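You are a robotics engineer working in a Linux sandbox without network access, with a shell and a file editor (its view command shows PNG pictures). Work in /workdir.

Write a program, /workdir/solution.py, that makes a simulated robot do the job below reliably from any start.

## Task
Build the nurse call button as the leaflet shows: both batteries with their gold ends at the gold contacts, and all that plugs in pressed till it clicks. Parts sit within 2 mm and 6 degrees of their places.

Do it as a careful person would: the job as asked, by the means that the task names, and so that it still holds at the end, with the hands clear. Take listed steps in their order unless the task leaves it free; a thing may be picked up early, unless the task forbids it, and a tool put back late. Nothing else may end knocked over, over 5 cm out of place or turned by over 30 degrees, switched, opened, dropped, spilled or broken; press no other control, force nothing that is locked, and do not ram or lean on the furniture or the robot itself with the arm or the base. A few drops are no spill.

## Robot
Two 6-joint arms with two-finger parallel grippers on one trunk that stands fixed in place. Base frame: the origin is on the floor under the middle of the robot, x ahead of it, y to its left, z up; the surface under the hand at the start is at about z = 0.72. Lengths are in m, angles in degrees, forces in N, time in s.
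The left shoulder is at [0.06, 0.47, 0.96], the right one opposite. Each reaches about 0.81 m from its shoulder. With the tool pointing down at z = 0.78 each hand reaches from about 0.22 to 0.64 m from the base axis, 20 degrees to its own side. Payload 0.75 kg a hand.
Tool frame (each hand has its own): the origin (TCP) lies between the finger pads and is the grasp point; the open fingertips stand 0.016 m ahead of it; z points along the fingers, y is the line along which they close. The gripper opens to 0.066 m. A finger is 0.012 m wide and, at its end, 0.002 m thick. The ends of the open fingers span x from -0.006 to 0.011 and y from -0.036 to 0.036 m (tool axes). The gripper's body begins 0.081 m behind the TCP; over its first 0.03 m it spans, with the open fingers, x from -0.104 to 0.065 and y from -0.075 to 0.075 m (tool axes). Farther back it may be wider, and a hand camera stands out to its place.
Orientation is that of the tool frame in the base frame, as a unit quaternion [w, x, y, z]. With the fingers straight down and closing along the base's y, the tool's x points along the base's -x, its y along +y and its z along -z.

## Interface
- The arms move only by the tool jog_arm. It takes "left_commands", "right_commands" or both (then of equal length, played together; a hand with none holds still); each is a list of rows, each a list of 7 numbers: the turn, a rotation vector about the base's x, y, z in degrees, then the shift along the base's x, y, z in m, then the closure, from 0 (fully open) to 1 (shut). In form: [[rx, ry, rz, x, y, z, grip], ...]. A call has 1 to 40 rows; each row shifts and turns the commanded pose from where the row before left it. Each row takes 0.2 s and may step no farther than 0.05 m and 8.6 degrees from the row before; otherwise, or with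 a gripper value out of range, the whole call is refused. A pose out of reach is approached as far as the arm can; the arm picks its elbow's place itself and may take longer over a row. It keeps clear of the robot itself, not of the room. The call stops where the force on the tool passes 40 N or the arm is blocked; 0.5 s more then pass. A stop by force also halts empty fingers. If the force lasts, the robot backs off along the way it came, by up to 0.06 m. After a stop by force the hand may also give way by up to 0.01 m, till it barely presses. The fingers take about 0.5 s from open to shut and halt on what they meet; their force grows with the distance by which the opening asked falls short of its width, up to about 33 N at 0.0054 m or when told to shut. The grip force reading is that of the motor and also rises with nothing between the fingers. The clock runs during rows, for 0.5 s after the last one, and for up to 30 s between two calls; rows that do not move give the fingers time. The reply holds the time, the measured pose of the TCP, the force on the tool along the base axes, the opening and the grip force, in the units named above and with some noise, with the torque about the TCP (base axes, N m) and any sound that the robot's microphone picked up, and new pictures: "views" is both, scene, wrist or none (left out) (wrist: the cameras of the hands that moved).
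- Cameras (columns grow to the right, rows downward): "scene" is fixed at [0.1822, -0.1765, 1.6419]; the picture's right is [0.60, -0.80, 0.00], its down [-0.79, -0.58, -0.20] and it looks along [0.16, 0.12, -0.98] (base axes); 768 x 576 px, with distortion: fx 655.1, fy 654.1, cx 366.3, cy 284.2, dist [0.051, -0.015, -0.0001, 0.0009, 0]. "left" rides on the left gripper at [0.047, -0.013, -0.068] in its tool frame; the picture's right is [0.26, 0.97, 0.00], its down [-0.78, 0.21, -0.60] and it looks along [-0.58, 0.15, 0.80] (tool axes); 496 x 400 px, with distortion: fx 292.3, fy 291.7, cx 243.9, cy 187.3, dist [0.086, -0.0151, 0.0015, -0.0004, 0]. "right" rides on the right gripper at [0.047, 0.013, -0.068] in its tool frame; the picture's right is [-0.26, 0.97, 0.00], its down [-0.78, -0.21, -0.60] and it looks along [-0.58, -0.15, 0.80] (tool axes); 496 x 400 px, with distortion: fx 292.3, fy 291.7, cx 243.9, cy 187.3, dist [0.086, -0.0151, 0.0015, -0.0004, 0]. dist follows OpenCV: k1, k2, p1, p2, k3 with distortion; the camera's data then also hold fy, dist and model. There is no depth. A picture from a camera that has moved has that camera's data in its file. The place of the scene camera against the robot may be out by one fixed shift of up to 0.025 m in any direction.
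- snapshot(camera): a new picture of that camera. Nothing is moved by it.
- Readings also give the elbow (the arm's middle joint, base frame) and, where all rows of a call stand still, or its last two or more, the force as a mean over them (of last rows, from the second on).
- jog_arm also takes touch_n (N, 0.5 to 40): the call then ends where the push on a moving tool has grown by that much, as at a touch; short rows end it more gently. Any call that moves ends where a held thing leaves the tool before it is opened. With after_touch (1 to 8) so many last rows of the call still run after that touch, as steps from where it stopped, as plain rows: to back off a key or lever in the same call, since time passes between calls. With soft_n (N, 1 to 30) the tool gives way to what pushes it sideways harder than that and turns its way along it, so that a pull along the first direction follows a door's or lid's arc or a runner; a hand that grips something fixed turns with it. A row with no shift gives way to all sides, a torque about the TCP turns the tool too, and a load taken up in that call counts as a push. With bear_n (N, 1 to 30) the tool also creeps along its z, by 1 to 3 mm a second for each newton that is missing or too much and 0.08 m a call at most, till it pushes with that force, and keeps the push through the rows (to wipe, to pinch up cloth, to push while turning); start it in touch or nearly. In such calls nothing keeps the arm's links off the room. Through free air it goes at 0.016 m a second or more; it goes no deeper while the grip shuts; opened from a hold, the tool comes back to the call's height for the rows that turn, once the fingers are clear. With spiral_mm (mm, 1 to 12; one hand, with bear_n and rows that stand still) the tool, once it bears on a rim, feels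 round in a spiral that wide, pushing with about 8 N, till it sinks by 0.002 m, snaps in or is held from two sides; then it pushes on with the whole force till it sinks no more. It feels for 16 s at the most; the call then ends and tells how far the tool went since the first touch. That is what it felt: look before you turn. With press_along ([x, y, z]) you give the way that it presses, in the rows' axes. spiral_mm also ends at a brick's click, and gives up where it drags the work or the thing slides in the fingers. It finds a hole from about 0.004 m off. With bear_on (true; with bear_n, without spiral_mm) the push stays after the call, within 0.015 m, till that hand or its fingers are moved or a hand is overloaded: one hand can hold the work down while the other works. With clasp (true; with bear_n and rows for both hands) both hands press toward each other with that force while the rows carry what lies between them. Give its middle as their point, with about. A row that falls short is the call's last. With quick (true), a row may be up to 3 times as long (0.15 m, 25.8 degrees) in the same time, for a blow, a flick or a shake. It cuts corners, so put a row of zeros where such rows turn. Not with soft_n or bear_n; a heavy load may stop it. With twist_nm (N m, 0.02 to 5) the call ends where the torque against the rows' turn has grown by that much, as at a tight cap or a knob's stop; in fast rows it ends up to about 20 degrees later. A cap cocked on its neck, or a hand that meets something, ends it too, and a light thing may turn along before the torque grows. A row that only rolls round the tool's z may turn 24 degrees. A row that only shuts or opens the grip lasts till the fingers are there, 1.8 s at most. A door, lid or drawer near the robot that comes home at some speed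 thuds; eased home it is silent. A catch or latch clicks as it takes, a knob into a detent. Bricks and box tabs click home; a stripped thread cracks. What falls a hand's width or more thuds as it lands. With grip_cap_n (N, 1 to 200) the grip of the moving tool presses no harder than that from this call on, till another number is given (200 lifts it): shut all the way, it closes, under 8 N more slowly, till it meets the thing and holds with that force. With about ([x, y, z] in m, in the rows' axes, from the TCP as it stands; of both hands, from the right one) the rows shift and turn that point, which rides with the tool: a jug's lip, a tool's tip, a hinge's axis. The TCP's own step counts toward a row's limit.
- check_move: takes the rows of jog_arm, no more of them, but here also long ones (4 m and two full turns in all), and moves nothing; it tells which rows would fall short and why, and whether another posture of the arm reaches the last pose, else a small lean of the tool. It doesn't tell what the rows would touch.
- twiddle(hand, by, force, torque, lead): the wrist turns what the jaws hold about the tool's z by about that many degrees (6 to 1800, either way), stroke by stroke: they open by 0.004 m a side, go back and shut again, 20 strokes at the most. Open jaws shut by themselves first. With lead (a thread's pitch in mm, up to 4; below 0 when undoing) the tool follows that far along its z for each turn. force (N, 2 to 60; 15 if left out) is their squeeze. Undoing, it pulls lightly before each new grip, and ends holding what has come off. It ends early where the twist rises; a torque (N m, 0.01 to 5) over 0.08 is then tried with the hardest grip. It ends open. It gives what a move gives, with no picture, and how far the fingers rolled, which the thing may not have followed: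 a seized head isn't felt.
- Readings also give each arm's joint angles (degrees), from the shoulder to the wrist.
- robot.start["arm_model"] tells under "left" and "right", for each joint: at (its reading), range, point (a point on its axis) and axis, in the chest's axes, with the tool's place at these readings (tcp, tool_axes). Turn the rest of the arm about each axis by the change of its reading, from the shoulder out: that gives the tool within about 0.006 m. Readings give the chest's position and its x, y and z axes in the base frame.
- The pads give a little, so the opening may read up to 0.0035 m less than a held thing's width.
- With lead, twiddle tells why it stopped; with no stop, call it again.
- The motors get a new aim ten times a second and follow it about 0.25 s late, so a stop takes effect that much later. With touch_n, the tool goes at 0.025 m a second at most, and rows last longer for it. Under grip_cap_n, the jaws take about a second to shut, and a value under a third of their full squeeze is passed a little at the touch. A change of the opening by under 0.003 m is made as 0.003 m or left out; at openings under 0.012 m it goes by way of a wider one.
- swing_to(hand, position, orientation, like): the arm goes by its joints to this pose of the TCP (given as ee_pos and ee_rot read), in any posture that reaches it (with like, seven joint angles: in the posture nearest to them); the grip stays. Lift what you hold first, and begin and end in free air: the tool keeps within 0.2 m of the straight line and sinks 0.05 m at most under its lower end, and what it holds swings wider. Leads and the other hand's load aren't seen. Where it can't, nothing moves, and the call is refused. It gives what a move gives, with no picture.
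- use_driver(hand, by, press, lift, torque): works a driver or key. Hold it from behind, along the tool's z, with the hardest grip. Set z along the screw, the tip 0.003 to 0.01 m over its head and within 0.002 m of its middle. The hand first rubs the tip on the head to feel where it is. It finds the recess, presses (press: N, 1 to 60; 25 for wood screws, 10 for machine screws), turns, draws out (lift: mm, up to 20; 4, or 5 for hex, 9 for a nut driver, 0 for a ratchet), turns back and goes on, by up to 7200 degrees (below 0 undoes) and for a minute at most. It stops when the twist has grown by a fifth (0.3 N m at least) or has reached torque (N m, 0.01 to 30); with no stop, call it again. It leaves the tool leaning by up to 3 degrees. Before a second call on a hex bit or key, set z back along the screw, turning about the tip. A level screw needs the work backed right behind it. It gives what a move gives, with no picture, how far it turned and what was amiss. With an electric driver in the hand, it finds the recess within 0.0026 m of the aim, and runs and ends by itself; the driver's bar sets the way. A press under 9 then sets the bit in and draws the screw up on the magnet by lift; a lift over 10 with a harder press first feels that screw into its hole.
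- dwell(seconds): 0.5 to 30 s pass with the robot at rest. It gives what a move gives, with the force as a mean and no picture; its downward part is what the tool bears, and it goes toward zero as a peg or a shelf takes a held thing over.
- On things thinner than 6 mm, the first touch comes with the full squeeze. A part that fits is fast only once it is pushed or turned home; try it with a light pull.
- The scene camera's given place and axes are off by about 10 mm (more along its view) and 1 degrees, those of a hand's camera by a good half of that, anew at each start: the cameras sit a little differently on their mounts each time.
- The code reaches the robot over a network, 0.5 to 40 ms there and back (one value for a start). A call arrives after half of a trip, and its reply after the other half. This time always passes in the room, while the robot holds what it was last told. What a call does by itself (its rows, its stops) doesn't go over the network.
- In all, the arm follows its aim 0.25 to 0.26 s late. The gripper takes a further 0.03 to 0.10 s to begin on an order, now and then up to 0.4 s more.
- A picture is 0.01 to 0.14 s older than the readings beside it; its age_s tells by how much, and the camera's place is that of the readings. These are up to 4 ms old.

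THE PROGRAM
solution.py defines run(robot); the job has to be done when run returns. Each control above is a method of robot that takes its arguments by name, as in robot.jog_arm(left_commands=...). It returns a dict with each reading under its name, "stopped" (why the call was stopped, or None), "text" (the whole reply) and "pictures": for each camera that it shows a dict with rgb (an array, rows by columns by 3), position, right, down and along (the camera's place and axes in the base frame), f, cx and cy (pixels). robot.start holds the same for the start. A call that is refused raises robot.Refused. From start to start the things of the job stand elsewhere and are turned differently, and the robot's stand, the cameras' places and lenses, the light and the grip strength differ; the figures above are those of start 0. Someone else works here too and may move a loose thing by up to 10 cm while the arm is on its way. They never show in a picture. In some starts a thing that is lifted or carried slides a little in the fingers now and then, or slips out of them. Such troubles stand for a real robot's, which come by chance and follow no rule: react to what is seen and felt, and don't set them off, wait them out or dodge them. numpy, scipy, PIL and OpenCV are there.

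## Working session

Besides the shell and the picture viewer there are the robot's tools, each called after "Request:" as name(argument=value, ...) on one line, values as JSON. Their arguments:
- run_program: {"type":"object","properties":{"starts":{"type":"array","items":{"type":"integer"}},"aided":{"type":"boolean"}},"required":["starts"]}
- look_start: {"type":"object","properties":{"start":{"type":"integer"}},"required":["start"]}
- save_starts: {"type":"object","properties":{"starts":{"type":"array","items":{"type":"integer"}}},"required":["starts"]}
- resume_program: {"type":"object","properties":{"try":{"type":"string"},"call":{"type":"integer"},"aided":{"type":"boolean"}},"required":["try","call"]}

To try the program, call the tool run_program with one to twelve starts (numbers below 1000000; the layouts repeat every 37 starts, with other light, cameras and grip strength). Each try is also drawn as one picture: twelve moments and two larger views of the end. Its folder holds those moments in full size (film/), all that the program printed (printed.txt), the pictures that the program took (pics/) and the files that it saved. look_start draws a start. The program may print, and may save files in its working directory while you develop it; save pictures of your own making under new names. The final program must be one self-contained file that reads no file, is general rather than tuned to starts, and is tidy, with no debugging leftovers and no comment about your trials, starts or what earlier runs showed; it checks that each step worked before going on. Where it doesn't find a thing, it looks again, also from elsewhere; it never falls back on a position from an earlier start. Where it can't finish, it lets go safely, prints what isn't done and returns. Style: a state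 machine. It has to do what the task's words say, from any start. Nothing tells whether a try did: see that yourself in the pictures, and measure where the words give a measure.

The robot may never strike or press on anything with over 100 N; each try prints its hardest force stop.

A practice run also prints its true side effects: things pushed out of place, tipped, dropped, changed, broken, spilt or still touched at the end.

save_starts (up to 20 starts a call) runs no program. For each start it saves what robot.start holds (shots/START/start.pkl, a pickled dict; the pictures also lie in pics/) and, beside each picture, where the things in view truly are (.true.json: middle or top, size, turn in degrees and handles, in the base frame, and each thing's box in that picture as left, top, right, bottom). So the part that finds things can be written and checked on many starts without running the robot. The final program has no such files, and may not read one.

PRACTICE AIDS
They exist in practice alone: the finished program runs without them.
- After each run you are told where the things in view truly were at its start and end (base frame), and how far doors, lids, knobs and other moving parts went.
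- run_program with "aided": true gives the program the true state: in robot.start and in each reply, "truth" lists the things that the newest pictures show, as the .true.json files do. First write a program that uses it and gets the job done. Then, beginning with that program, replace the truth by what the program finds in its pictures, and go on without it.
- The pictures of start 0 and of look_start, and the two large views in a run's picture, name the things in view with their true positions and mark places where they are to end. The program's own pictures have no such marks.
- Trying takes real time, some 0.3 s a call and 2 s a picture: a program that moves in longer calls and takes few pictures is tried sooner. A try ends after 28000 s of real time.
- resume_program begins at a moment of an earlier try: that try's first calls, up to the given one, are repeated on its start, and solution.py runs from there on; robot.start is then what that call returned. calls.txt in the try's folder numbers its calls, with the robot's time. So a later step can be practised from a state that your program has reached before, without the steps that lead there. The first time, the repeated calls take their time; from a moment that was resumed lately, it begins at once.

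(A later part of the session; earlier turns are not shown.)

```bash
cd /workdir && sed -n 1766,1795p runs/046_start175/log.txt | cut -c1-200; cat src/j_plan.py
```

```text
2749     id188 key [288, 289, 290] merit 1.48 odd 0.15 sure 1 U[-157.  -114.    11.6] tilt 179 yaw 90 | err [ 1.  -1.   3.6] tilt 180 yaw -177 4.2s
2749    v290 key ok 69/100 s0.1 [ 0.  -0.   0.1] [ 0.  0. -0.]
2749 - decide key left #1601 cpu 438 U[-157.  -113.9   11.6] tilt 179 yaw 90 | err [ 1.  -0.9  3.6] tilt 180 yaw -177 [184.3  -7.  179.3   0.2] 
2749 - plan key left #1601 cpu 438   
2749    plan lw36:26>39~24t90 lw36:39>42~12 lw36:18>18 cost 35.3 1.7s
2749 - pick key left #1601 cpu 440   
2763    v291 work board ok 66/66 s1.2 [-1.  -0.7 -0.8] [-0.1  0.1 -0.1]
2763    v291 back ok 14/14 s1.3 [ 0.3 -0.7  0.6] [-0.  -0.  -0.1]
2763    v291 cover ok 14/14 s1.0 [-0.2  0.  -0.2] [-0.1 -0.   0. ]
2763    v291 key ok 106/117 s1.0 [-0.9  0.2  0.1] [-0.3  0.1  0.1]
2765    v292 work board ok 39/39 s0.6 [-0.1 -0.1 -0.3] [-0.1  0.1 -0. ]
2765    v292 key ok 81/116 s0.7 [-0.1 -0.3  0.3] [-0.2 -0.   0.1]
2768    settle [ 1.2 -0.4 -2.5] -> [0.8 0.1 0.3] [ 0.1  0.1 -0.6] 2
2772    settle [-2.7  3.3 -2.5] -> [-0.1  0.5  0.3] [-0.3 -0.4 -0.3] 2
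2776 - deliver key left #1612 cpu 441 U[-160.7 -117.7   40.1] tilt 178 yaw -74 | err [ 1.3 -1.7  3.1] tilt 180 yaw -176  [-0.9  0.  -0.4] [ 0.4 -0.6  0. ]
2776    v293 work board ok 43/43 s0.6 [-0.3  0.1 -0.5] [-0.   0.1 -0. ]
2776    v293 key ok 76/91 s3.0 [ 2.3  1.  -2.4] [-0.6  1.3  0.4]
2776    plan held>38~24t90 rw36:45>21~24 lw36:18>18 cost 31.2 2.9s
2776 - set_down key left #1613 cpu 444   [-1.8  0.2  2.7] [ 0.4  0.9 -0.4]
2784    v294 work board BAD 9/9 s0.5 [-0.6 -0.1  0. ] [-0.   0.1 -0. ]
2784    v294 key ok 79/90 s2.7 [ 0.2  0.1 -2. ] [-0.3 -0.1 -0.3]
2786    settle [ -1.4   1.  -11.4] -> [-0.3 -0.5 -0.8] [ 0.1  0.5 -0.1] 1
2789      push 2 [-0.8  0.6 -0.9] [ 0.3 -0.4  0.2] F [-1.3  2.3  3.6] gap 34.1
2791      push None [-0.8  0.7 -1.1] [ 0.  -0.2 -0.7] F [-3.3  1.6  3.2] gap 34.1
2796 - examine key left #1623 cpu 444   
2799    v295 work board ok 30/30 s0.2 [ 0.2 -0.  -0. ] [-0. -0. -0.]
2799     id189 key [295] merit 2.20 odd 0.00 sure 1 U[  86.1 -125.5    8.1] tilt 0 yaw 90 | err [0.1 1.5 0.1] tilt 180 yaw -106 1.9s
2799    v295 key ok 101/109 s0.5 [-0.2 -0.1 -0.4] [ 0.1 -0.  -0. ]
2799 - decide key left #1625 cpu 447 U[  86.4 -125.6    8. ] tilt 0 yaw 90 | err [ 0.4  1.4 -0. ] tilt 180 yaw -106 [159.5 -27.4   0.5   0. ] 
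2799 - plan key left #1625 cpu 447   


# ---------------------------------------------------------------- choosing poses and ways

BODY_POINTS, BODY_CORNERS = skin(HAND_BODY, 14 * MM), np.insert(skin(HAND_BODY[:3], 1), 3, 1, 1)
BOUND_POINTS, BOUND_CORNERS = skin(HAND_BOUNDS, 20 * MM), skin(HAND_BOUNDS, 1)
LOOK_TURNS = np.array([pose(turn=rot_z(yaw * DEG) @ rot_y(pitch * DEG) @ rot_x(roll * DEG) @ DOWN)
                       for yaw in range(0, 360, 15) for pitch in range(-50, 51, 10) for roll in range(-24, 25, 12)])
HEADROOM = 0.038


@functools.lru_cache(maxsize=64)
def hand_points(opening_mm):
    """Points on the hand, and the room that each needs beyond itself."""
    fingers = finger_solids(opening_mm * MM)
    points = np.vstack([skin(fingers[::2], 3 * MM), skin(fingers[1::2], 10 * MM), BODY_POINTS])
    return points, 0.4 * MM + 0.05 * norm((points - FINGERTIP) * (1, 0.5, 1))


def on_platform(points, berth):
    return ((points[..., 0] < PLATFORM_FRONT + berth) & (points[..., 2] < PLATFORM_TOP + berth)).any(-1)


def barred(arm, q):
    """Whether these joint readings would bring the hand too near the robot's own platform."""
    return on_platform(apply(arm_pose(arm.shoulder, q + sag(q)), BOUND_POINTS), arm.berth)


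def lean(tools):
    return np.pi - tilt(tools)


def strain(arm, tools):
    """What it costs the arm to hold these tool poses; infinite where it can't."""
    costs, fine = np.full(tools.shape[:-2], np.inf), lean(tools) < 60 * DEG
    fine[fine] = (tools[fine][:, 2] @ BODY_CORNERS.T).min(1) > TABLE_HEIGHT + 0.012
    tools = tools[fine]
    q = arm.solve(tools)
    room = np.minimum(q - JOINT_LOW, JOINT_HIGH - q) / DEG
    cost = (np.clip(1 - room / (10, 6, 10, 50, 15, 15), 0, 1) ** 2 * (1, 4, 2, 2, 1, 1)).sum(1)
    slant = np.arccos(np.clip(-tools[:, 2, :3] @ arm.belief.value[arm.mount][:3, 2], -1, 1))
    cost += (lean(tools) / (35 * DEG)) ** 2 + (np.maximum(slant - 40 * DEG, 0) / (15 * DEG)) ** 2
    cost += (np.maximum(60 * DEG - q[:, 2], 0) / (14 * DEG)) ** 2 + 0.3 * (q[:, 5] / np.pi) ** 2
    corners = BOUND_CORNERS @ tools[:, :3, :3].swapaxes(1, 2) + tools[:, None, :3, 3]
    costs[fine] = np.where((room > 0).all(1) & ~on_platform(corners, -15 * MM), cost, np.inf)
    return costs


def clearance(bodies, tool, opening, lifts=(0, 0.008, 0.02, 0.04)):
    """The room to spare for the hand at this pose and on its way down to it."""
    points, margin = hand_points(round(opening / MM))
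    points = apply(tool, points)
    return (distances(bodies, np.vstack([points + UP * lift for lift in lifts])) - np.tile(margin, len(lifts))).min()


def cheapest(costs, extra, most, limit=np.inf):
    """The index with the least cost plus `extra(index)`, which is dear to reckon, and that sum."""
    best, least = None, limit
    for index in np.argsort(costs)[:most]:
        if costs[index] >= least:
            break
        total = costs[index] + extra(index)
        if total < least:
            best, least = index, total
    return best, least if best is not None else np.inf


def best_pose(arm, tools, opening, bodies, costs=0, most=24):
    """Which of these tool poses suits the arm best and leaves the hand room, and its cost."""
    def crowding(index):
        room = -np.inf if barred(arm, arm.solve(tools[index])) else clearance(bodies, tools[index], opening) / MM
        return np.inf if room < -2.5 else 3 * max(1 - room / 5, 0) ** 2 + 8 * max(-room, 0)

    costs = strain(arm, tools) + costs
    fine = np.flatnonzero(costs < np.inf)
    if len(fine):
        points = hand_points(round(opening / MM))[0]
        tips = points[(points[:, 2] > 11 * MM)][::4] @ tools[fine, :3, :3].swapaxes(1, 2) + tools[fine, None, :3, 3]
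        costs[fine[distances(bodies, tips.reshape(-1, 3), MM).reshape(len(fine), -1).min(1) < -0.3 * MM]] = np.inf
    return cheapest(costs, crowding, most)


def gaping(grip, slack):
    return min(grip.width + 2 * slack, WIDEST)


def widest(scene, part, grip, tool, slacks):
    """The opening with the first of these slacks (mm) round the part that leaves the hand at this pose room."""
    openings = [gaping(grip, slack * MM) for slack in slacks]
    rooms = [clearance(scene.obstacles(part), tool, opening) for opening in openings]
    return next(opening for opening, room in zip(openings, rooms) if room >= min(MM, max(rooms) - 0.3 * MM))


def aslant(part, tools):
    """What it costs to push a part home with these tool poses."""
    return (lean(tools) / (17 * DEG)) ** 2 * part.clicks


def free_places(scene, part, attitudes):
    """Poses in which the part, turned in one of these ways, lies on the work board clear of everything else."""
    ground = Ground(scene, part)
    free = (np.abs(ground.height) < MM) & (FIELD_GRID[..., 1] < 0.06)
    room, grid = cv2.distanceTransform(free.astype(np.uint8), cv2.DIST_L2, 5) * CELL, apply(ground.frame, FIELD_GRID)
    score = np.minimum(room - 0.8 * part.radius, 0.03) - 0.05 * norm(grid - scene.seat(part)[:3, 3])
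    score[room < 8 * MM + min(0.8 * part.radius, 0.028)] = -np.inf
    spots = []
    while score.max() > -np.inf and len(spots) < 14:
        spots.append(grid.reshape(-1, 3)[score.argmax()])
        score[norm(grid - spots[-1]) < 0.055] = -np.inf
    ways = [pose(-R @ part.centre - UP * ((part.points - part.centre) @ R[2]).min(), R) for R in attitudes]
    places = [pose(spot) @ way for spot in spots for way in ways]
    places = [T for T in places if room[ground.cells(apply(T, part.points[::5]))].min() > 4 * MM]
    return np.array(places).reshape(-1, 4, 4)


def rests(scene, part):
    """Poses in which the part may be set down, upright or on its way there, and what each costs."""
    angles = [angle for angle in (0, 90, 180) if angle * DEG < 45 * DEG + tilt(scene.pose(part)) * part.topples]
    places = free_places(scene, part, [R for _, choices in tilted_turns(angles, part.alike) for R in choices])
    return places, 2.0 * (tilt(places) > DEG)


def leeway(rot, fees, shift=0):
    """Small moves of the tool, with what each costs: none, turns about its fingertips by these angles either way,
    and a shift along its x either way."""
    fees = {0: 0} | fees | {-angle: fee for angle, fee in fees.items()}
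    moves = [(pose(FINGERTIP, rot(angle * DEG)) @ pose(-FINGERTIP), fee) for angle, fee in fees.items()]
    moves += [(pose((x, 0, 0)), 1.5) for x in (-shift, shift) if shift]
    return [np.array(column) for column in zip(*moves)]


class Reach:
    """What it costs each hold, an arm with a grip, to have a part at each of some places. Whether the hand has room
    there is dear to reckon: it counts as `untried` till it is checked."""

    def __init__(self, part, bodies, holds, places, slack, play=leeway(rot_x, {}), fee=None, untried=0):
        self.part, self.bodies, self.holds, self.places, self.slack = part, bodies, holds, places, slack
        self.play, self.fee, self.choice = play, fee or (lambda tools: 0), {}
        self.cost = np.zeros((len(holds), len(places))) + untried
        for row, (arm, grip) in zip(self.cost, holds):
            tools, fees = self.options(grip, places)
            row += (strain(arm, tools) + fees).min((1, 2))

    def options(self, grip, places):
        tools = places[:, None, None] @ ((self.part.alike @ grip.tool)[:, None] @ self.play[0])
        return tools, self.play[1] + self.fee(tools) + np.zeros(tools.shape[:3])

    def check(self, hold, place):
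        """Puts the true cost in; returns whether that was there already."""
        if (hold, place) in self.choice:
            return True
        arm, grip = self.holds[hold]
        tools, fees = self.options(grip, self.places[[place]])
        opening = gaping(grip, self.slack)
        index, self.cost[hold, place] = best_pose(arm, tools.reshape(-1, 4, 4), opening, self.bodies, fees.ravel(), 12)
        spin, play = divmod(index or 0, len(self.play[0]))
        self.choice[hold, place] = self.part.alike[spin], self.play[0][play]
        return False


class Plan:
    """The cheapest way to bring a part to its place. A hand takes it as it lies, or has it already as `held`; as
    often as need be it is set down at a rest and taken anew, for a `detour` each time. Going straight to the place
    costs `doubt`, and `luck` shuffles the choice after a setback."""

    def __init__(self, scene, part, luck, detour, doubt, held=None):
        lent = [grip for other in scene.parts if other.seated and other.host is part for grip in other.lends]
        self.holds = holds = list(itertools.product(scene.rig.arms, part.grips + lent)) + ([held] if held else [])
        reach = functools.partial(Reach, part, scene.obstacles(part), holds)
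        self.fees, self.detour, self.doubt = [grip.cost for _, grip in holds] + luck(len(holds)), detour, doubt
        rolls = {angle: (angle / 3.8) ** 2 for angle in part.rolls if not part.clicked}
        spins = luck((len(part.alike), 1))
        self.first = reach(scene.pose(part)[None], 3.5 * MM, leeway(rot_x, rolls, 3 * MM), lambda tools: spins)
        if held:
            self.first.cost[:], self.first.cost[-1], self.first.choice[len(holds) - 1, 0] = np.inf, -self.fees[-1], None
        angles = (-4, 4, -8, 8) if rolls and part.topples else ()
        tips = [rot(angle * DEG) for angle in angles for rot in (rot_x, rot_y)]
        seats = scene.seat(part) @ np.array([pose(turn=R) for R in [np.eye(3)] + tips])
        self.last = reach(seats, 3 * MM, fee=lambda tools: aslant(part, tools))
        self.tipped = (tilt(inv(scene.seat(part)) @ seats) / (3 * DEG)) ** 2
        self.cost, self.steps = self.search(0)
        if self.cost > detour + 3 and not part.clicked:
            places, self.resting = rests(scene, part)
            drops = {12: 1, 24: 3.5} if part.topples and tilt(scene.pose(part)) > 10 * DEG else {}
            if len(places):
                self.leave = reach(pose(3 * MM * UP) @ places, 1.5 * MM, leeway(rot_y, drops), untried=0.5)
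                self.take = reach(places, 3.5 * MM, untried=1)
                self.take.cost[len(holds) - bool(held):] = np.inf
                self.cost, self.steps = min((self.cost, self.steps), self.search(3), key=lambda plan: plan[0])

    def search(self, relays):
        """The cost and steps of the best way with so many rests at most, checked step by step till all hold."""
        for _ in range(1500):
            ends, onward = [self.last.cost + self.tipped], []
            for _ in range(relays):
                onward.append(self.take.cost + (self.fees + ends[-1].min(1))[:, None])
                ends.append(self.leave.cost + onward[-1].min(0) + self.resting + self.detour)
            totals = self.first.cost[:, 0] + self.fees + [end.min(1) for end in ends]
            totals[0] += self.doubt
            count, hold = np.unravel_index(totals.argmin(), totals.shape)
            if totals[count, hold] == np.inf:
                break
            steps = [(self.first, hold, 0)]
            for k in range(count, 0, -1):
                rest = ends[k][hold].argmin()
                steps.append((self.leave, hold, rest))
                hold = onward[k - 1][:, rest].argmin()
                steps.append((self.take, hold, rest))
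            steps.append((self.last, hold, ends[0][hold].argmin()))
            if all([table.check(hold, place) for table, hold, place in steps]):
                return totals.min(), steps
        return np.inf, None

    def step(self, index):
        """A step's arm and grip, the pose that the part has there, and how the tool is turned from the grip."""
        table, hold, place = self.steps[index]
        spin, play = table.choice[hold, place]
        return *self.holds[hold], table.places[place] @ spin, play


def let_down(scene, arm, part, opening):
    """A free place for the held part: upright if the hand can do that, else as the upright hand has it."""
    hold, spins = scene.belief.value[part], turns(24)[:, :3, :3]
    places = free_places(scene, part, [spin @ R for R in (np.eye(3), DOWN @ hold[:3, :3]) for spin in spins])
    drops = np.maximum(scene.pose(scene.mat)[2, 3] + 2 * MM - places[:, 2] @ inv(hold) @ np.r_[FINGERTIP, 1], 0)
    places[:, 2, 3] += drops
    costs = 4.0 * (tilt(places) > DEG) + drops / MM
    index, _ = best_pose(arm, places @ inv(hold), opening, scene.obstacles(part), costs, 200)
    return None if index is None else places[index]


def vantage(scene, arms, spot, distance, direction=UP):
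    """An arm and a pose for its tool from which its camera sees the spot, from about that distance and direction."""
    bodies, floor, options, costs = scene.obstacles(), scene.pose(scene.mat)[2, 3], [], []
    for arm in arms:
        mount = scene.belief.value[arm.mount]
        for aim, stretch in itertools.product((-0.25, 0), (1, 1.2, 1.5)):
            ray = mount[:3, :3] @ unit(np.array([0, aim, 1]))
            tools = LOOK_TURNS.copy()
            tools[:, :3, 3] = spot - tools[:, :3, :3] @ (mount[:3, 3] + ray * distance * stretch)
            askew = norm(tools[:, :3, :3] @ ray + unit(direction)) / 0.3
            cost = 0.4 * strain(arm, tools) + askew ** 2 + 4 * (stretch - 1) + 0.5 * norm(arm.solve(tools) - arm.joints)
            costs.append(np.where(tools[:, 2, 3] > floor + HEADROOM + 0.016, cost, np.inf))
            options += [(arm, tool) for tool in tools]

    def hindrance(index):
        arm, tool = options[index]
        eye, points = apply(tool, scene.belief.value[arm.mount][:3, 3]), apply(tool, hand_points(round(WIDEST / MM))[0])
        low = points[:, 2].min() < floor + HEADROOM
        if low or barred(arm, arm.solve(tool)) or distances(bodies, points).min() < 0.016:
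            return np.inf
        return 6 * (cast(bodies, eye, unit(spot - eye)[None])[0][0] < norm(spot - eye) - 0.025)

    index, _ = cheapest(np.concatenate(costs), hindrance, 1500)
    if index is None:
        raise Trouble("no hand can look there")
    return options[index]


def parking(arm):
    return pose(arm.shoulder + (0.2, 0, -0.01), DOWN)


def between(a, b):
    """Joint readings from a to b that keep the wrist on a straight line and turn the hand evenly."""
    ends = [pose(apply(arm_pose(0, q), -HAND * UP) + HAND * UP) for q in (a, b)]
    count = int(max(norm(gap(*ends)) / 0.025, *np.abs(b - a) / (np.array([3.5, 3.5, 3.5, 6, 6, 7]) * DEG))) + 2
    path, straight = np.linspace(a, b, count), arm_joints(0, np.linspace(*ends, count))
    pitch = path[:, 4] + (path - straight)[:, 1:3].sum(1)
    path[:, 4] = np.clip(pitch, JOINT_LOW[4] - JOINT_SPARE[4], JOINT_HIGH[4] + JOINT_SPARE[4])
    path[:, :3] = straight[:, :3]
    return path


def route(scene, arm, goal):
    """Joint readings that take the tool to `goal`: up, across at a height that clears everything, and down."""
    here, floor = arm.tool(), scene.pose(scene.mat)[2, 3]
    points = hand_points(round(arm.opening / MM))[0][::2]
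    if arm.held:
        points = np.vstack([points, apply(scene.belief.value[arm.held], arm.held.points)])
    bodies = scene.obstacles(arm.held, *[part for part in scene.parts if part.seated and part.host is arm.held])
    lows = [apply(T, points)[:, 2].min() for T in (here, goal)]
    for height in max(floor + HEADROOM + 4 * MM, min(lows)) + np.array([0, 0.015, 0.03, 0.05, 0.08, 0.12, 0.16, 0.2]):
        ends = [raised(T, max(height - low, 0)) for T, low in zip((here, goal), lows)]
        across = between(*[arm.reach(T) for T in ends])
        swept = np.vstack([apply(arm.tool(q), points) for q in across])
        room = min(0.012, *(distances(bodies, apply(T, points)).min() - MM for T in ends))
        if (swept[:, 2].min() > floor + HEADROOM - 2 * MM and distances(bodies, swept).min() > max(room, 4 * MM)
                and not any(barred(arm, q) for q in across[1:-1])):
            down = [arm.reach(nudge(ends[1], gap(goal, ends[1]) * k / 4)) for k in range(5) if lows[1] < height]
            return arm.line(ends[0], 0.015) + list(across) + down
    raise Trouble(f"there is no free way for the {arm.side} arm")


def go(scene, arm, goal):
    if not arm.anchored:
        clear = max(scene.pose(scene.mat)[2, 3] + 0.09 - arm.tool()[2, 3], 0)
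        arm.rise(clear)
        arm.anchor(raised(arm.tool(), 0.01))
    arm.follow(route(scene, arm, goal))


def park(scene, arm):
    if norm(gap(parking(arm), arm.tool())[:3]) > 0.04:
        go(scene, arm, parking(arm))


def travel(scene, arm, goal):
    """Takes one arm's tool to `goal`, with the other arm out of the way."""
    for other in scene.rig.arms:
        if other is not arm:
            park(scene, other)
    go(scene, arm, goal)
```

```bash
cd /workdir && ls *.py | tr '\n' ' '; grep -l "robot.start" probe*.py 2>/dev/null; sed -n 1222,1240p runs/046_start175/log.txt | cut -c1-200; sed -n 1036,1048p runs/046_start175/calls.txt | cut -c1-200; ls runs/046_start175 | head -20
```

```text
an1.py an2.py an3.py cal1.py cal2.py cal3.py cal4.py cal5.py crop.py dev.py devlog.py dims.py e1.py e2.py e3.py e4.py e5.py e6.py e60.py e61.py e62.py e63.py e70.py e71.py ed.py exp1.py exp2.py exp3.py har.py kin.py lib0.py lib1.py lint.py mont.py pf.py pg.py ph.py plot.py probe1.py probe2.py probe3.py probe4.py probe5.py rect.py replay.py sm.py solution.py sp1.py sp2.py t.py t10.py t10b.py t11.py t12.py t13.py t14.py t15.py t16.py t17.py t19.py t2.py t20.py t21.py t22.py t23.py t24.py t25.py t26.py t27.py t28.py t29.py t3.py t30.py t31.py t32.py t33.py t34.py t35.py t36.py t37.py t38.py t39.py t4.py t40.py t41.py t42.py t43.py t44.py t45.py t46.py t47.py t5.py t50.py t51.py t52.py t53.py t54.py t55.py t56.py t57.py t58.py t6.py t60.py t61.py t62.py t63.py t64.py t65.py t66.py t67.py t68.py t69.py t7.py t70.py t71.py t72.py t73.py t8.py t9.py tidy_v22.py tl.py truth.py ver.py 1940    v194 key ok 87/88 s0.9 [ 0.2  0.1 -0.2] [-0.3  0.5  0.2]
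1940    plan held>18 cost 2.5 0.1s
1940 - approach key left #1041 cpu 379   [-1.2 -0.2  1.9] [-0.2 -0.2 -0.3]
1943    #1042 stopped in row 7 (left hand): the held thing left the tool; the commanded pose is now the measured one None []
1943 PRINT Setback: the part slipped out of the left hand.
1943 - recover key left #1042 cpu 379   
1944 == next_part key left #1043 cpu 379   
1944 - examine key left #1043 cpu 379   
1947    v195 work board ok 23/23 s0.3 [ 0.3 -0.3  0.1] [-0. -0. -0.]
1947     id181 key [195] none 0.0s
1947     id182 key [195] merit 2.35 odd 0.00 sure 1 U[ 113.5 -155.3    7. ] tilt 1 yaw 90 | err [-1.5  0.7 -1. ] tilt 180 yaw -118 1.9s
1947 PRINT Setback: the key is not where it was.
1947 - recover key left #1047 cpu 382   
1951 == next_part key left #1048 cpu 382   
1951 - examine key left #1048 cpu 382   
1953    v196 work board ok 24/24 s0.2 [ 0.1  0.1 -0. ] [ 0. -0.  0.]
1953     id183 key [196] merit 1.62 odd 0.15 sure 1 U[ 115.3 -156.2    9.2] tilt 180 yaw 90 | err [ 0.3 -0.2  1.2] tilt 180 yaw -118 1.6s
1968    v197 work board ok 92/93 s1.8 [ 1.4 -0.  -0.6] [-0.   0.1  0.1]
1968    v197 back ok 55/56 s1.0 [-0.4 -0.3 -0.5] [-0.   0.   0.1]
1036 1933.5 s jog_arm
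1037 1934.9 s jog_arm
1038 1936.0 s jog_arm
1039 1938.0 s jog_arm
1040 1939.9 s jog_arm
1041 1940.0 s snapshot
1042 1942.7 s jog_arm
1043 1943.7 s jog_arm
1044 1944.8 s jog_arm
1045 1945.6 s swing_to
1046 1947.3 s jog_arm
1047 1947.4 s snapshot
1048 1950.7 s jog_arm
calls.txt
film
film.png
log.txt
pics
printed.txt
shots.pkl
solution.py
```

```bash
cd /workdir && grep -n "circuit board" runs/046_start175/log.txt | awk -F: '$1>1230' | head -30 | cut -c1-170; grep -n "v39[89] \|v40[0-4] " runs/046_start175/log.txt | head -3;  awk 'NR>=2415 && NR<=2478' runs/046_start175/log.txt | grep -v "push\|settle" | cut -c1-170
```

```text
1763:2743    v289 circuit board BAD 15/37 s4.5 [-3.2 16.9 -0.2] [-0.1  0.2  1.2]
2004:3134    v331 circuit board ok 50/53 s2.7 [12.   0.3  0. ] [-0. -0.  0.]
2045:3190    v339 circuit board BAD 4/32 s0.4 [-0.3  0.  -0. ] [ 0.   0.  -0.1]
2085:3243    v344 circuit board BAD 19/42 s2.2 [3.6 0.3 0.4] [-0.1 -0.2  0.2]
2107:3260    v348 circuit board BAD 13/49 s2.7 [4.2 0.3 0.2] [-0.  -0.2  0.2]
2127:3291    v351 circuit board BAD 20/43 s2.6 [4.6 2.4 0.1] [ 0.1 -0.2 -0.2]
2157:3317    v357 circuit board BAD 18/37 s2.2 [4.6 0.2 0.1] [-0.  -0.1  0.1]
2163:3328    v358 circuit board ok 49/63 s0.6 [0.6 0.  0. ] [ 0.  -0.  -0.4]
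2177:3350    v359 circuit board ok 51/51 s1.2 [ 0.7  2.  -0. ] [ 0.  -0.   0.2]
2185:3382    v361 circuit board ok 27/28 s0.6 [-0.2  0.  -0. ] [-0.   0.   0.1]
2282:3518    v376 circuit board BAD 17/57 s0.6 [ 0.5  0.1 -0. ] [ 0.  -0.  -0.3]
2290:3531    v378 circuit board ok 43/45 s1.4 [ 0.9 -2.   0.1] [-0.  0. -0.]
2348:3603    v386 circuit board BAD 5/49 s0.9 [-0.7  0.  -0.2] [ 0.1  0.1 -0.3]
2366:3628    v388 circuit board BAD 14/36 s2.0 [ 2.8 -0.1  0.5] [-0.1 -0.2  0.2]
2372:3630    v389 circuit board BAD 6/58 s1.7 [2.2 0.  0.2] [-0.1 -0.1  0.2]
2386:3655    v390 circuit board BAD 6/42 s1.8 [-1.9  0.5 -0.1] [-0.1  0.1  0.7]
2391:3657    v391 circuit board BAD 14/36 s1.5 [ 2.5 -0.   0.4] [-0.1 -0.2  0.2]
2410:3668    v393 circuit board BAD 16/38 s1.6 [2.5 0.1 0.2] [-0.  -0.1  0. ]
2419:3681    v394 circuit board BAD 4/60 s3.1 [ 1.3 -0.3  0.1] [-0.2  0.   1.5]
2423:3683    v395 circuit board ok 52/66 s2.0 [2.8 1.  0.1] [-0.  -0.1  0.1]
2430:3695    v396 circuit board BAD 6/72 s0.8 [ 0.4 -0.4  0.1] [-0. -0. -0.]
2436:3697    v397 circuit board ok 39/65 s0.6 [0.1 0.3 0.1] [ 0.  -0.1 -0. ]
2439:3699    v398 circuit board ok 57/66 s0.6 [0.1 0.2 0.1] [ 0.  -0.1 -0. ]
2449:3714    v399 circuit board ok 44/66 s0.5 [ 0.2 -0.   0. ] [ 0.  -0.  -0.2]
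2453:3715    v400 circuit board ok 58/64 s0.9 [-0.2  0.  -0.1] [-0.   0.   0.1]
2457:3715    v401 circuit board ok 57/65 s0.5 [-0.1  0.1 -0. ] [-0.   0.   0.1]
2463:3717    v402 circuit board ok 60/64 s0.6 [0.2 0.2 0.1] [ 0. -0. -0.]
2466:3719    v403 circuit board ok 56/66 s1.4 [0.  0.1 0. ] [ 0.1 -0.  -0.2]
2487:3751 - inspect circuit board left #2261 cpu 529   
2495:3765 - examine circuit board left #2267 cpu 530   
2439:3699    v398 circuit board ok 57/66 s0.6 [0.1 0.2 0.1] [ 0.  -0.1 -0. ]
2440:3699    v398 cover ok 117/119 s0.8 [0.1 0.  0.2] [ 0. -0. -0.]
2441:3699    v398 key ok 90/90 s0.6 [-0.1  0.1 -0. ] [ 0.4  0.4 -0.2]
3668 - plan key left #2208 cpu 517   
3668    plan lw36:18>18 cost 4.7 0.2s
3668 - pick key left #2208 cpu 517   
3681    v394 work board ok 49/49 s0.5 [0.4 0.2 0.3] [ 0.1 -0.  -0.1]
3681    v394 circuit board BAD 4/60 s3.1 [ 1.3 -0.3  0.1] [-0.2  0.   1.5]
3681    v394 cover ok 167/171 s1.6 [ 0.2 -0.1 -0.4] [ 0.1  0.  -0.2]
3681    v394 key ok 118/120 s0.6 [-0.   0.  -0.1] [0.2 0.3 0.1]
3683    v395 work board ok 14/14 s0.6 [-0.2 -0.   0.3] [-0.1  0.  -0. ]
3683    v395 circuit board ok 52/66 s2.0 [2.8 1.  0.1] [-0.  -0.1  0.1]
3683    v395 cover ok 124/131 s0.8 [-0.1 -0.   0.1] [ 0.  -0.  -0.1]
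3683    v395 key ok 118/120 s1.4 [-0.3  0.4 -0.4] [0.6 0.5 0.1]
3695 - deliver key left #2222 cpu 518 U[-18.2  -5.   70.8] tilt 2 yaw -106 | err [-0.2 -0.  -1.2] tilt 174 yaw -18  [-0.4  0.  -2.6] [ 0.4 -0.5  0. ]
3695    v396 work board ok 38/38 s0.4 [ 0.1 -0.2  0.2] [-0.1  0.   0. ]
3695    v396 circuit board BAD 6/72 s0.8 [ 0.4 -0.4  0.1] [-0. -0. -0.]
3695    v396 cover ok 143/151 s1.2 [ 0.2  0.  -0.3] [ 0.   0.  -0.1]
3695    v396 key ok 84/90 s1.7 [ 1.  -0.  -0.5] [ 0.7  1.1 -0. ]
3695    plan held>20 cost 3.8 0.2s
3695 - approach key left #2223 cpu 519   [ 0.7 -0.1 -1.7] [ 0.7 -1.7  0.2]
3697    v397 work board ok 36/36 s1.3 [ 0.7 -0.1  0.8] [-0.   0.1  0.1]
3697    v397 circuit board ok 39/65 s0.6 [0.1 0.3 0.1] [ 0.  -0.1 -0. ]
3697    v397 cover ok 131/136 s0.5 [-0.1  0.   0. ] [ 0.  0. -0.]
3697    v397 key ok 90/90 s1.0 [-0.1  0.1 -0.1] [ 0.6  0.7 -0.1]
3699    v398 circuit board ok 57/66 s0.6 [0.1 0.2 0.1] [ 0.  -0.1 -0. ]
3699    v398 cover ok 117/119 s0.8 [0.1 0.  0.2] [ 0. -0. -0.]
3699    v398 key ok 90/90 s0.6 [-0.1  0.1 -0. ] [ 0.4  0.4 -0.2]
3699 - insert key left #2227 cpu 519   [ 0.6 -0.1 -1.6] [ 1.2 -2.9  0.6]
3714    v399 circuit board ok 44/66 s0.5 [ 0.2 -0.   0. ] [ 0.  -0.  -0.2]
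3714    v399 cover ok 114/116 s0.4 [ 0.1 -0.1 -0.1] [-0. -0. -0.]
3714    v399 key ok 90/90 s0.5 [-0.1  0.  -0. ] [ 0.3  0.3 -0.1]
3714 - withdraw key left #2240 cpu 520   [ 0.6 -0.1 -1.6] [ 1.3 -3.3  0.7]
3715    v400 circuit board ok 58/64 s0.9 [-0.2  0.  -0.1] [-0.   0.   0.1]
3715    v400 cover ok 136/140 s0.4 [-0.1 -0.  -0. ] [0. 0. 0.]
3715    v400 key ok 90/90 s0.2 [-0.  0. -0.] [ 0.2  0.1 -0.2]
3715 - deliver key left #2242 cpu 520 U[-14.6  -4.2  44.1] tilt 1 yaw -105 | err [ 0.4  0.8 -1.9] tilt 178 yaw -17  [ 0.6 -0.1 -1.6] [ 1.4 -3.4  0.9]
3715    v401 circuit board ok 57/65 s0.5 [-0.1  0.1 -0. ] [-0.   0.   0.1]
3715    v401 cover ok 136/141 s0.3 [-0. -0. -0.] [0. 0. 0.]
3715    v401 key ok 90/90 s0.2 [-0.  0. -0.] [ 0.1  0.  -0.1]
3715    plan held>22 cost 4.3 0.2s
3715 - approach key left #2243 cpu 520   [ 0.6 -0.1 -1.5] [ 1.5 -3.5  1. ]
3717    v402 work board ok 10/10 s0.3 [ 0.2 -0.  -0.1] [-0.  -0.  -0.1]
3717    v402 circuit board ok 60/64 s0.6 [0.2 0.2 0.1] [ 0. -0. -0.]
3717    v402 cover ok 129/135 s0.7 [ 0.1 -0.1 -0.1] [ 0.  0. -0.]
3717    v402 key ok 90/90 s0.1 [0. 0. 0.] [ 0.1  0.1 -0. ]
3719    v403 circuit board ok 56/66 s1.4 [0.  0.1 0. ] [ 0.1 -0.  -0.2]
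3719    v403 cover ok 141/146 s0.8 [ 0.1 -0.1  0.2] [-0.   0.   0.1]
3719    v403 key ok 90/90 s0.3 [-0.   0.   0.1] [ 0.2  0.  -0.1]
3719 - put_away key left #2247 cpu 521   [ 0.6 -0.1 -1.6] [ 1.6 -3.6  1.3]
3719 - set_down key left #2247 cpu 521   [ 0.6 -0.1 -1.6] [ 1.6 -3.6  1.3]
3727    v404 key ok 91/91 s0.6 [-0.  -0.1  0.3] [-0.1 -0.1 -0. ]
3736 - examine key left #2255 cpu 521   
3738    v405 work board ok 34/34 s1.5 [-0.9  0.1 -1.2] [-0.   0.   0.2]
3738    v405 back ok 52/54 s1.5 [ 0.9 -0.5  0.7] [-0.1 -0.2 -0.1]
3738    v405 cover ok 52/58 s1.1 [-0.2  0.  -0.2] [-0.  0.  0.]
```

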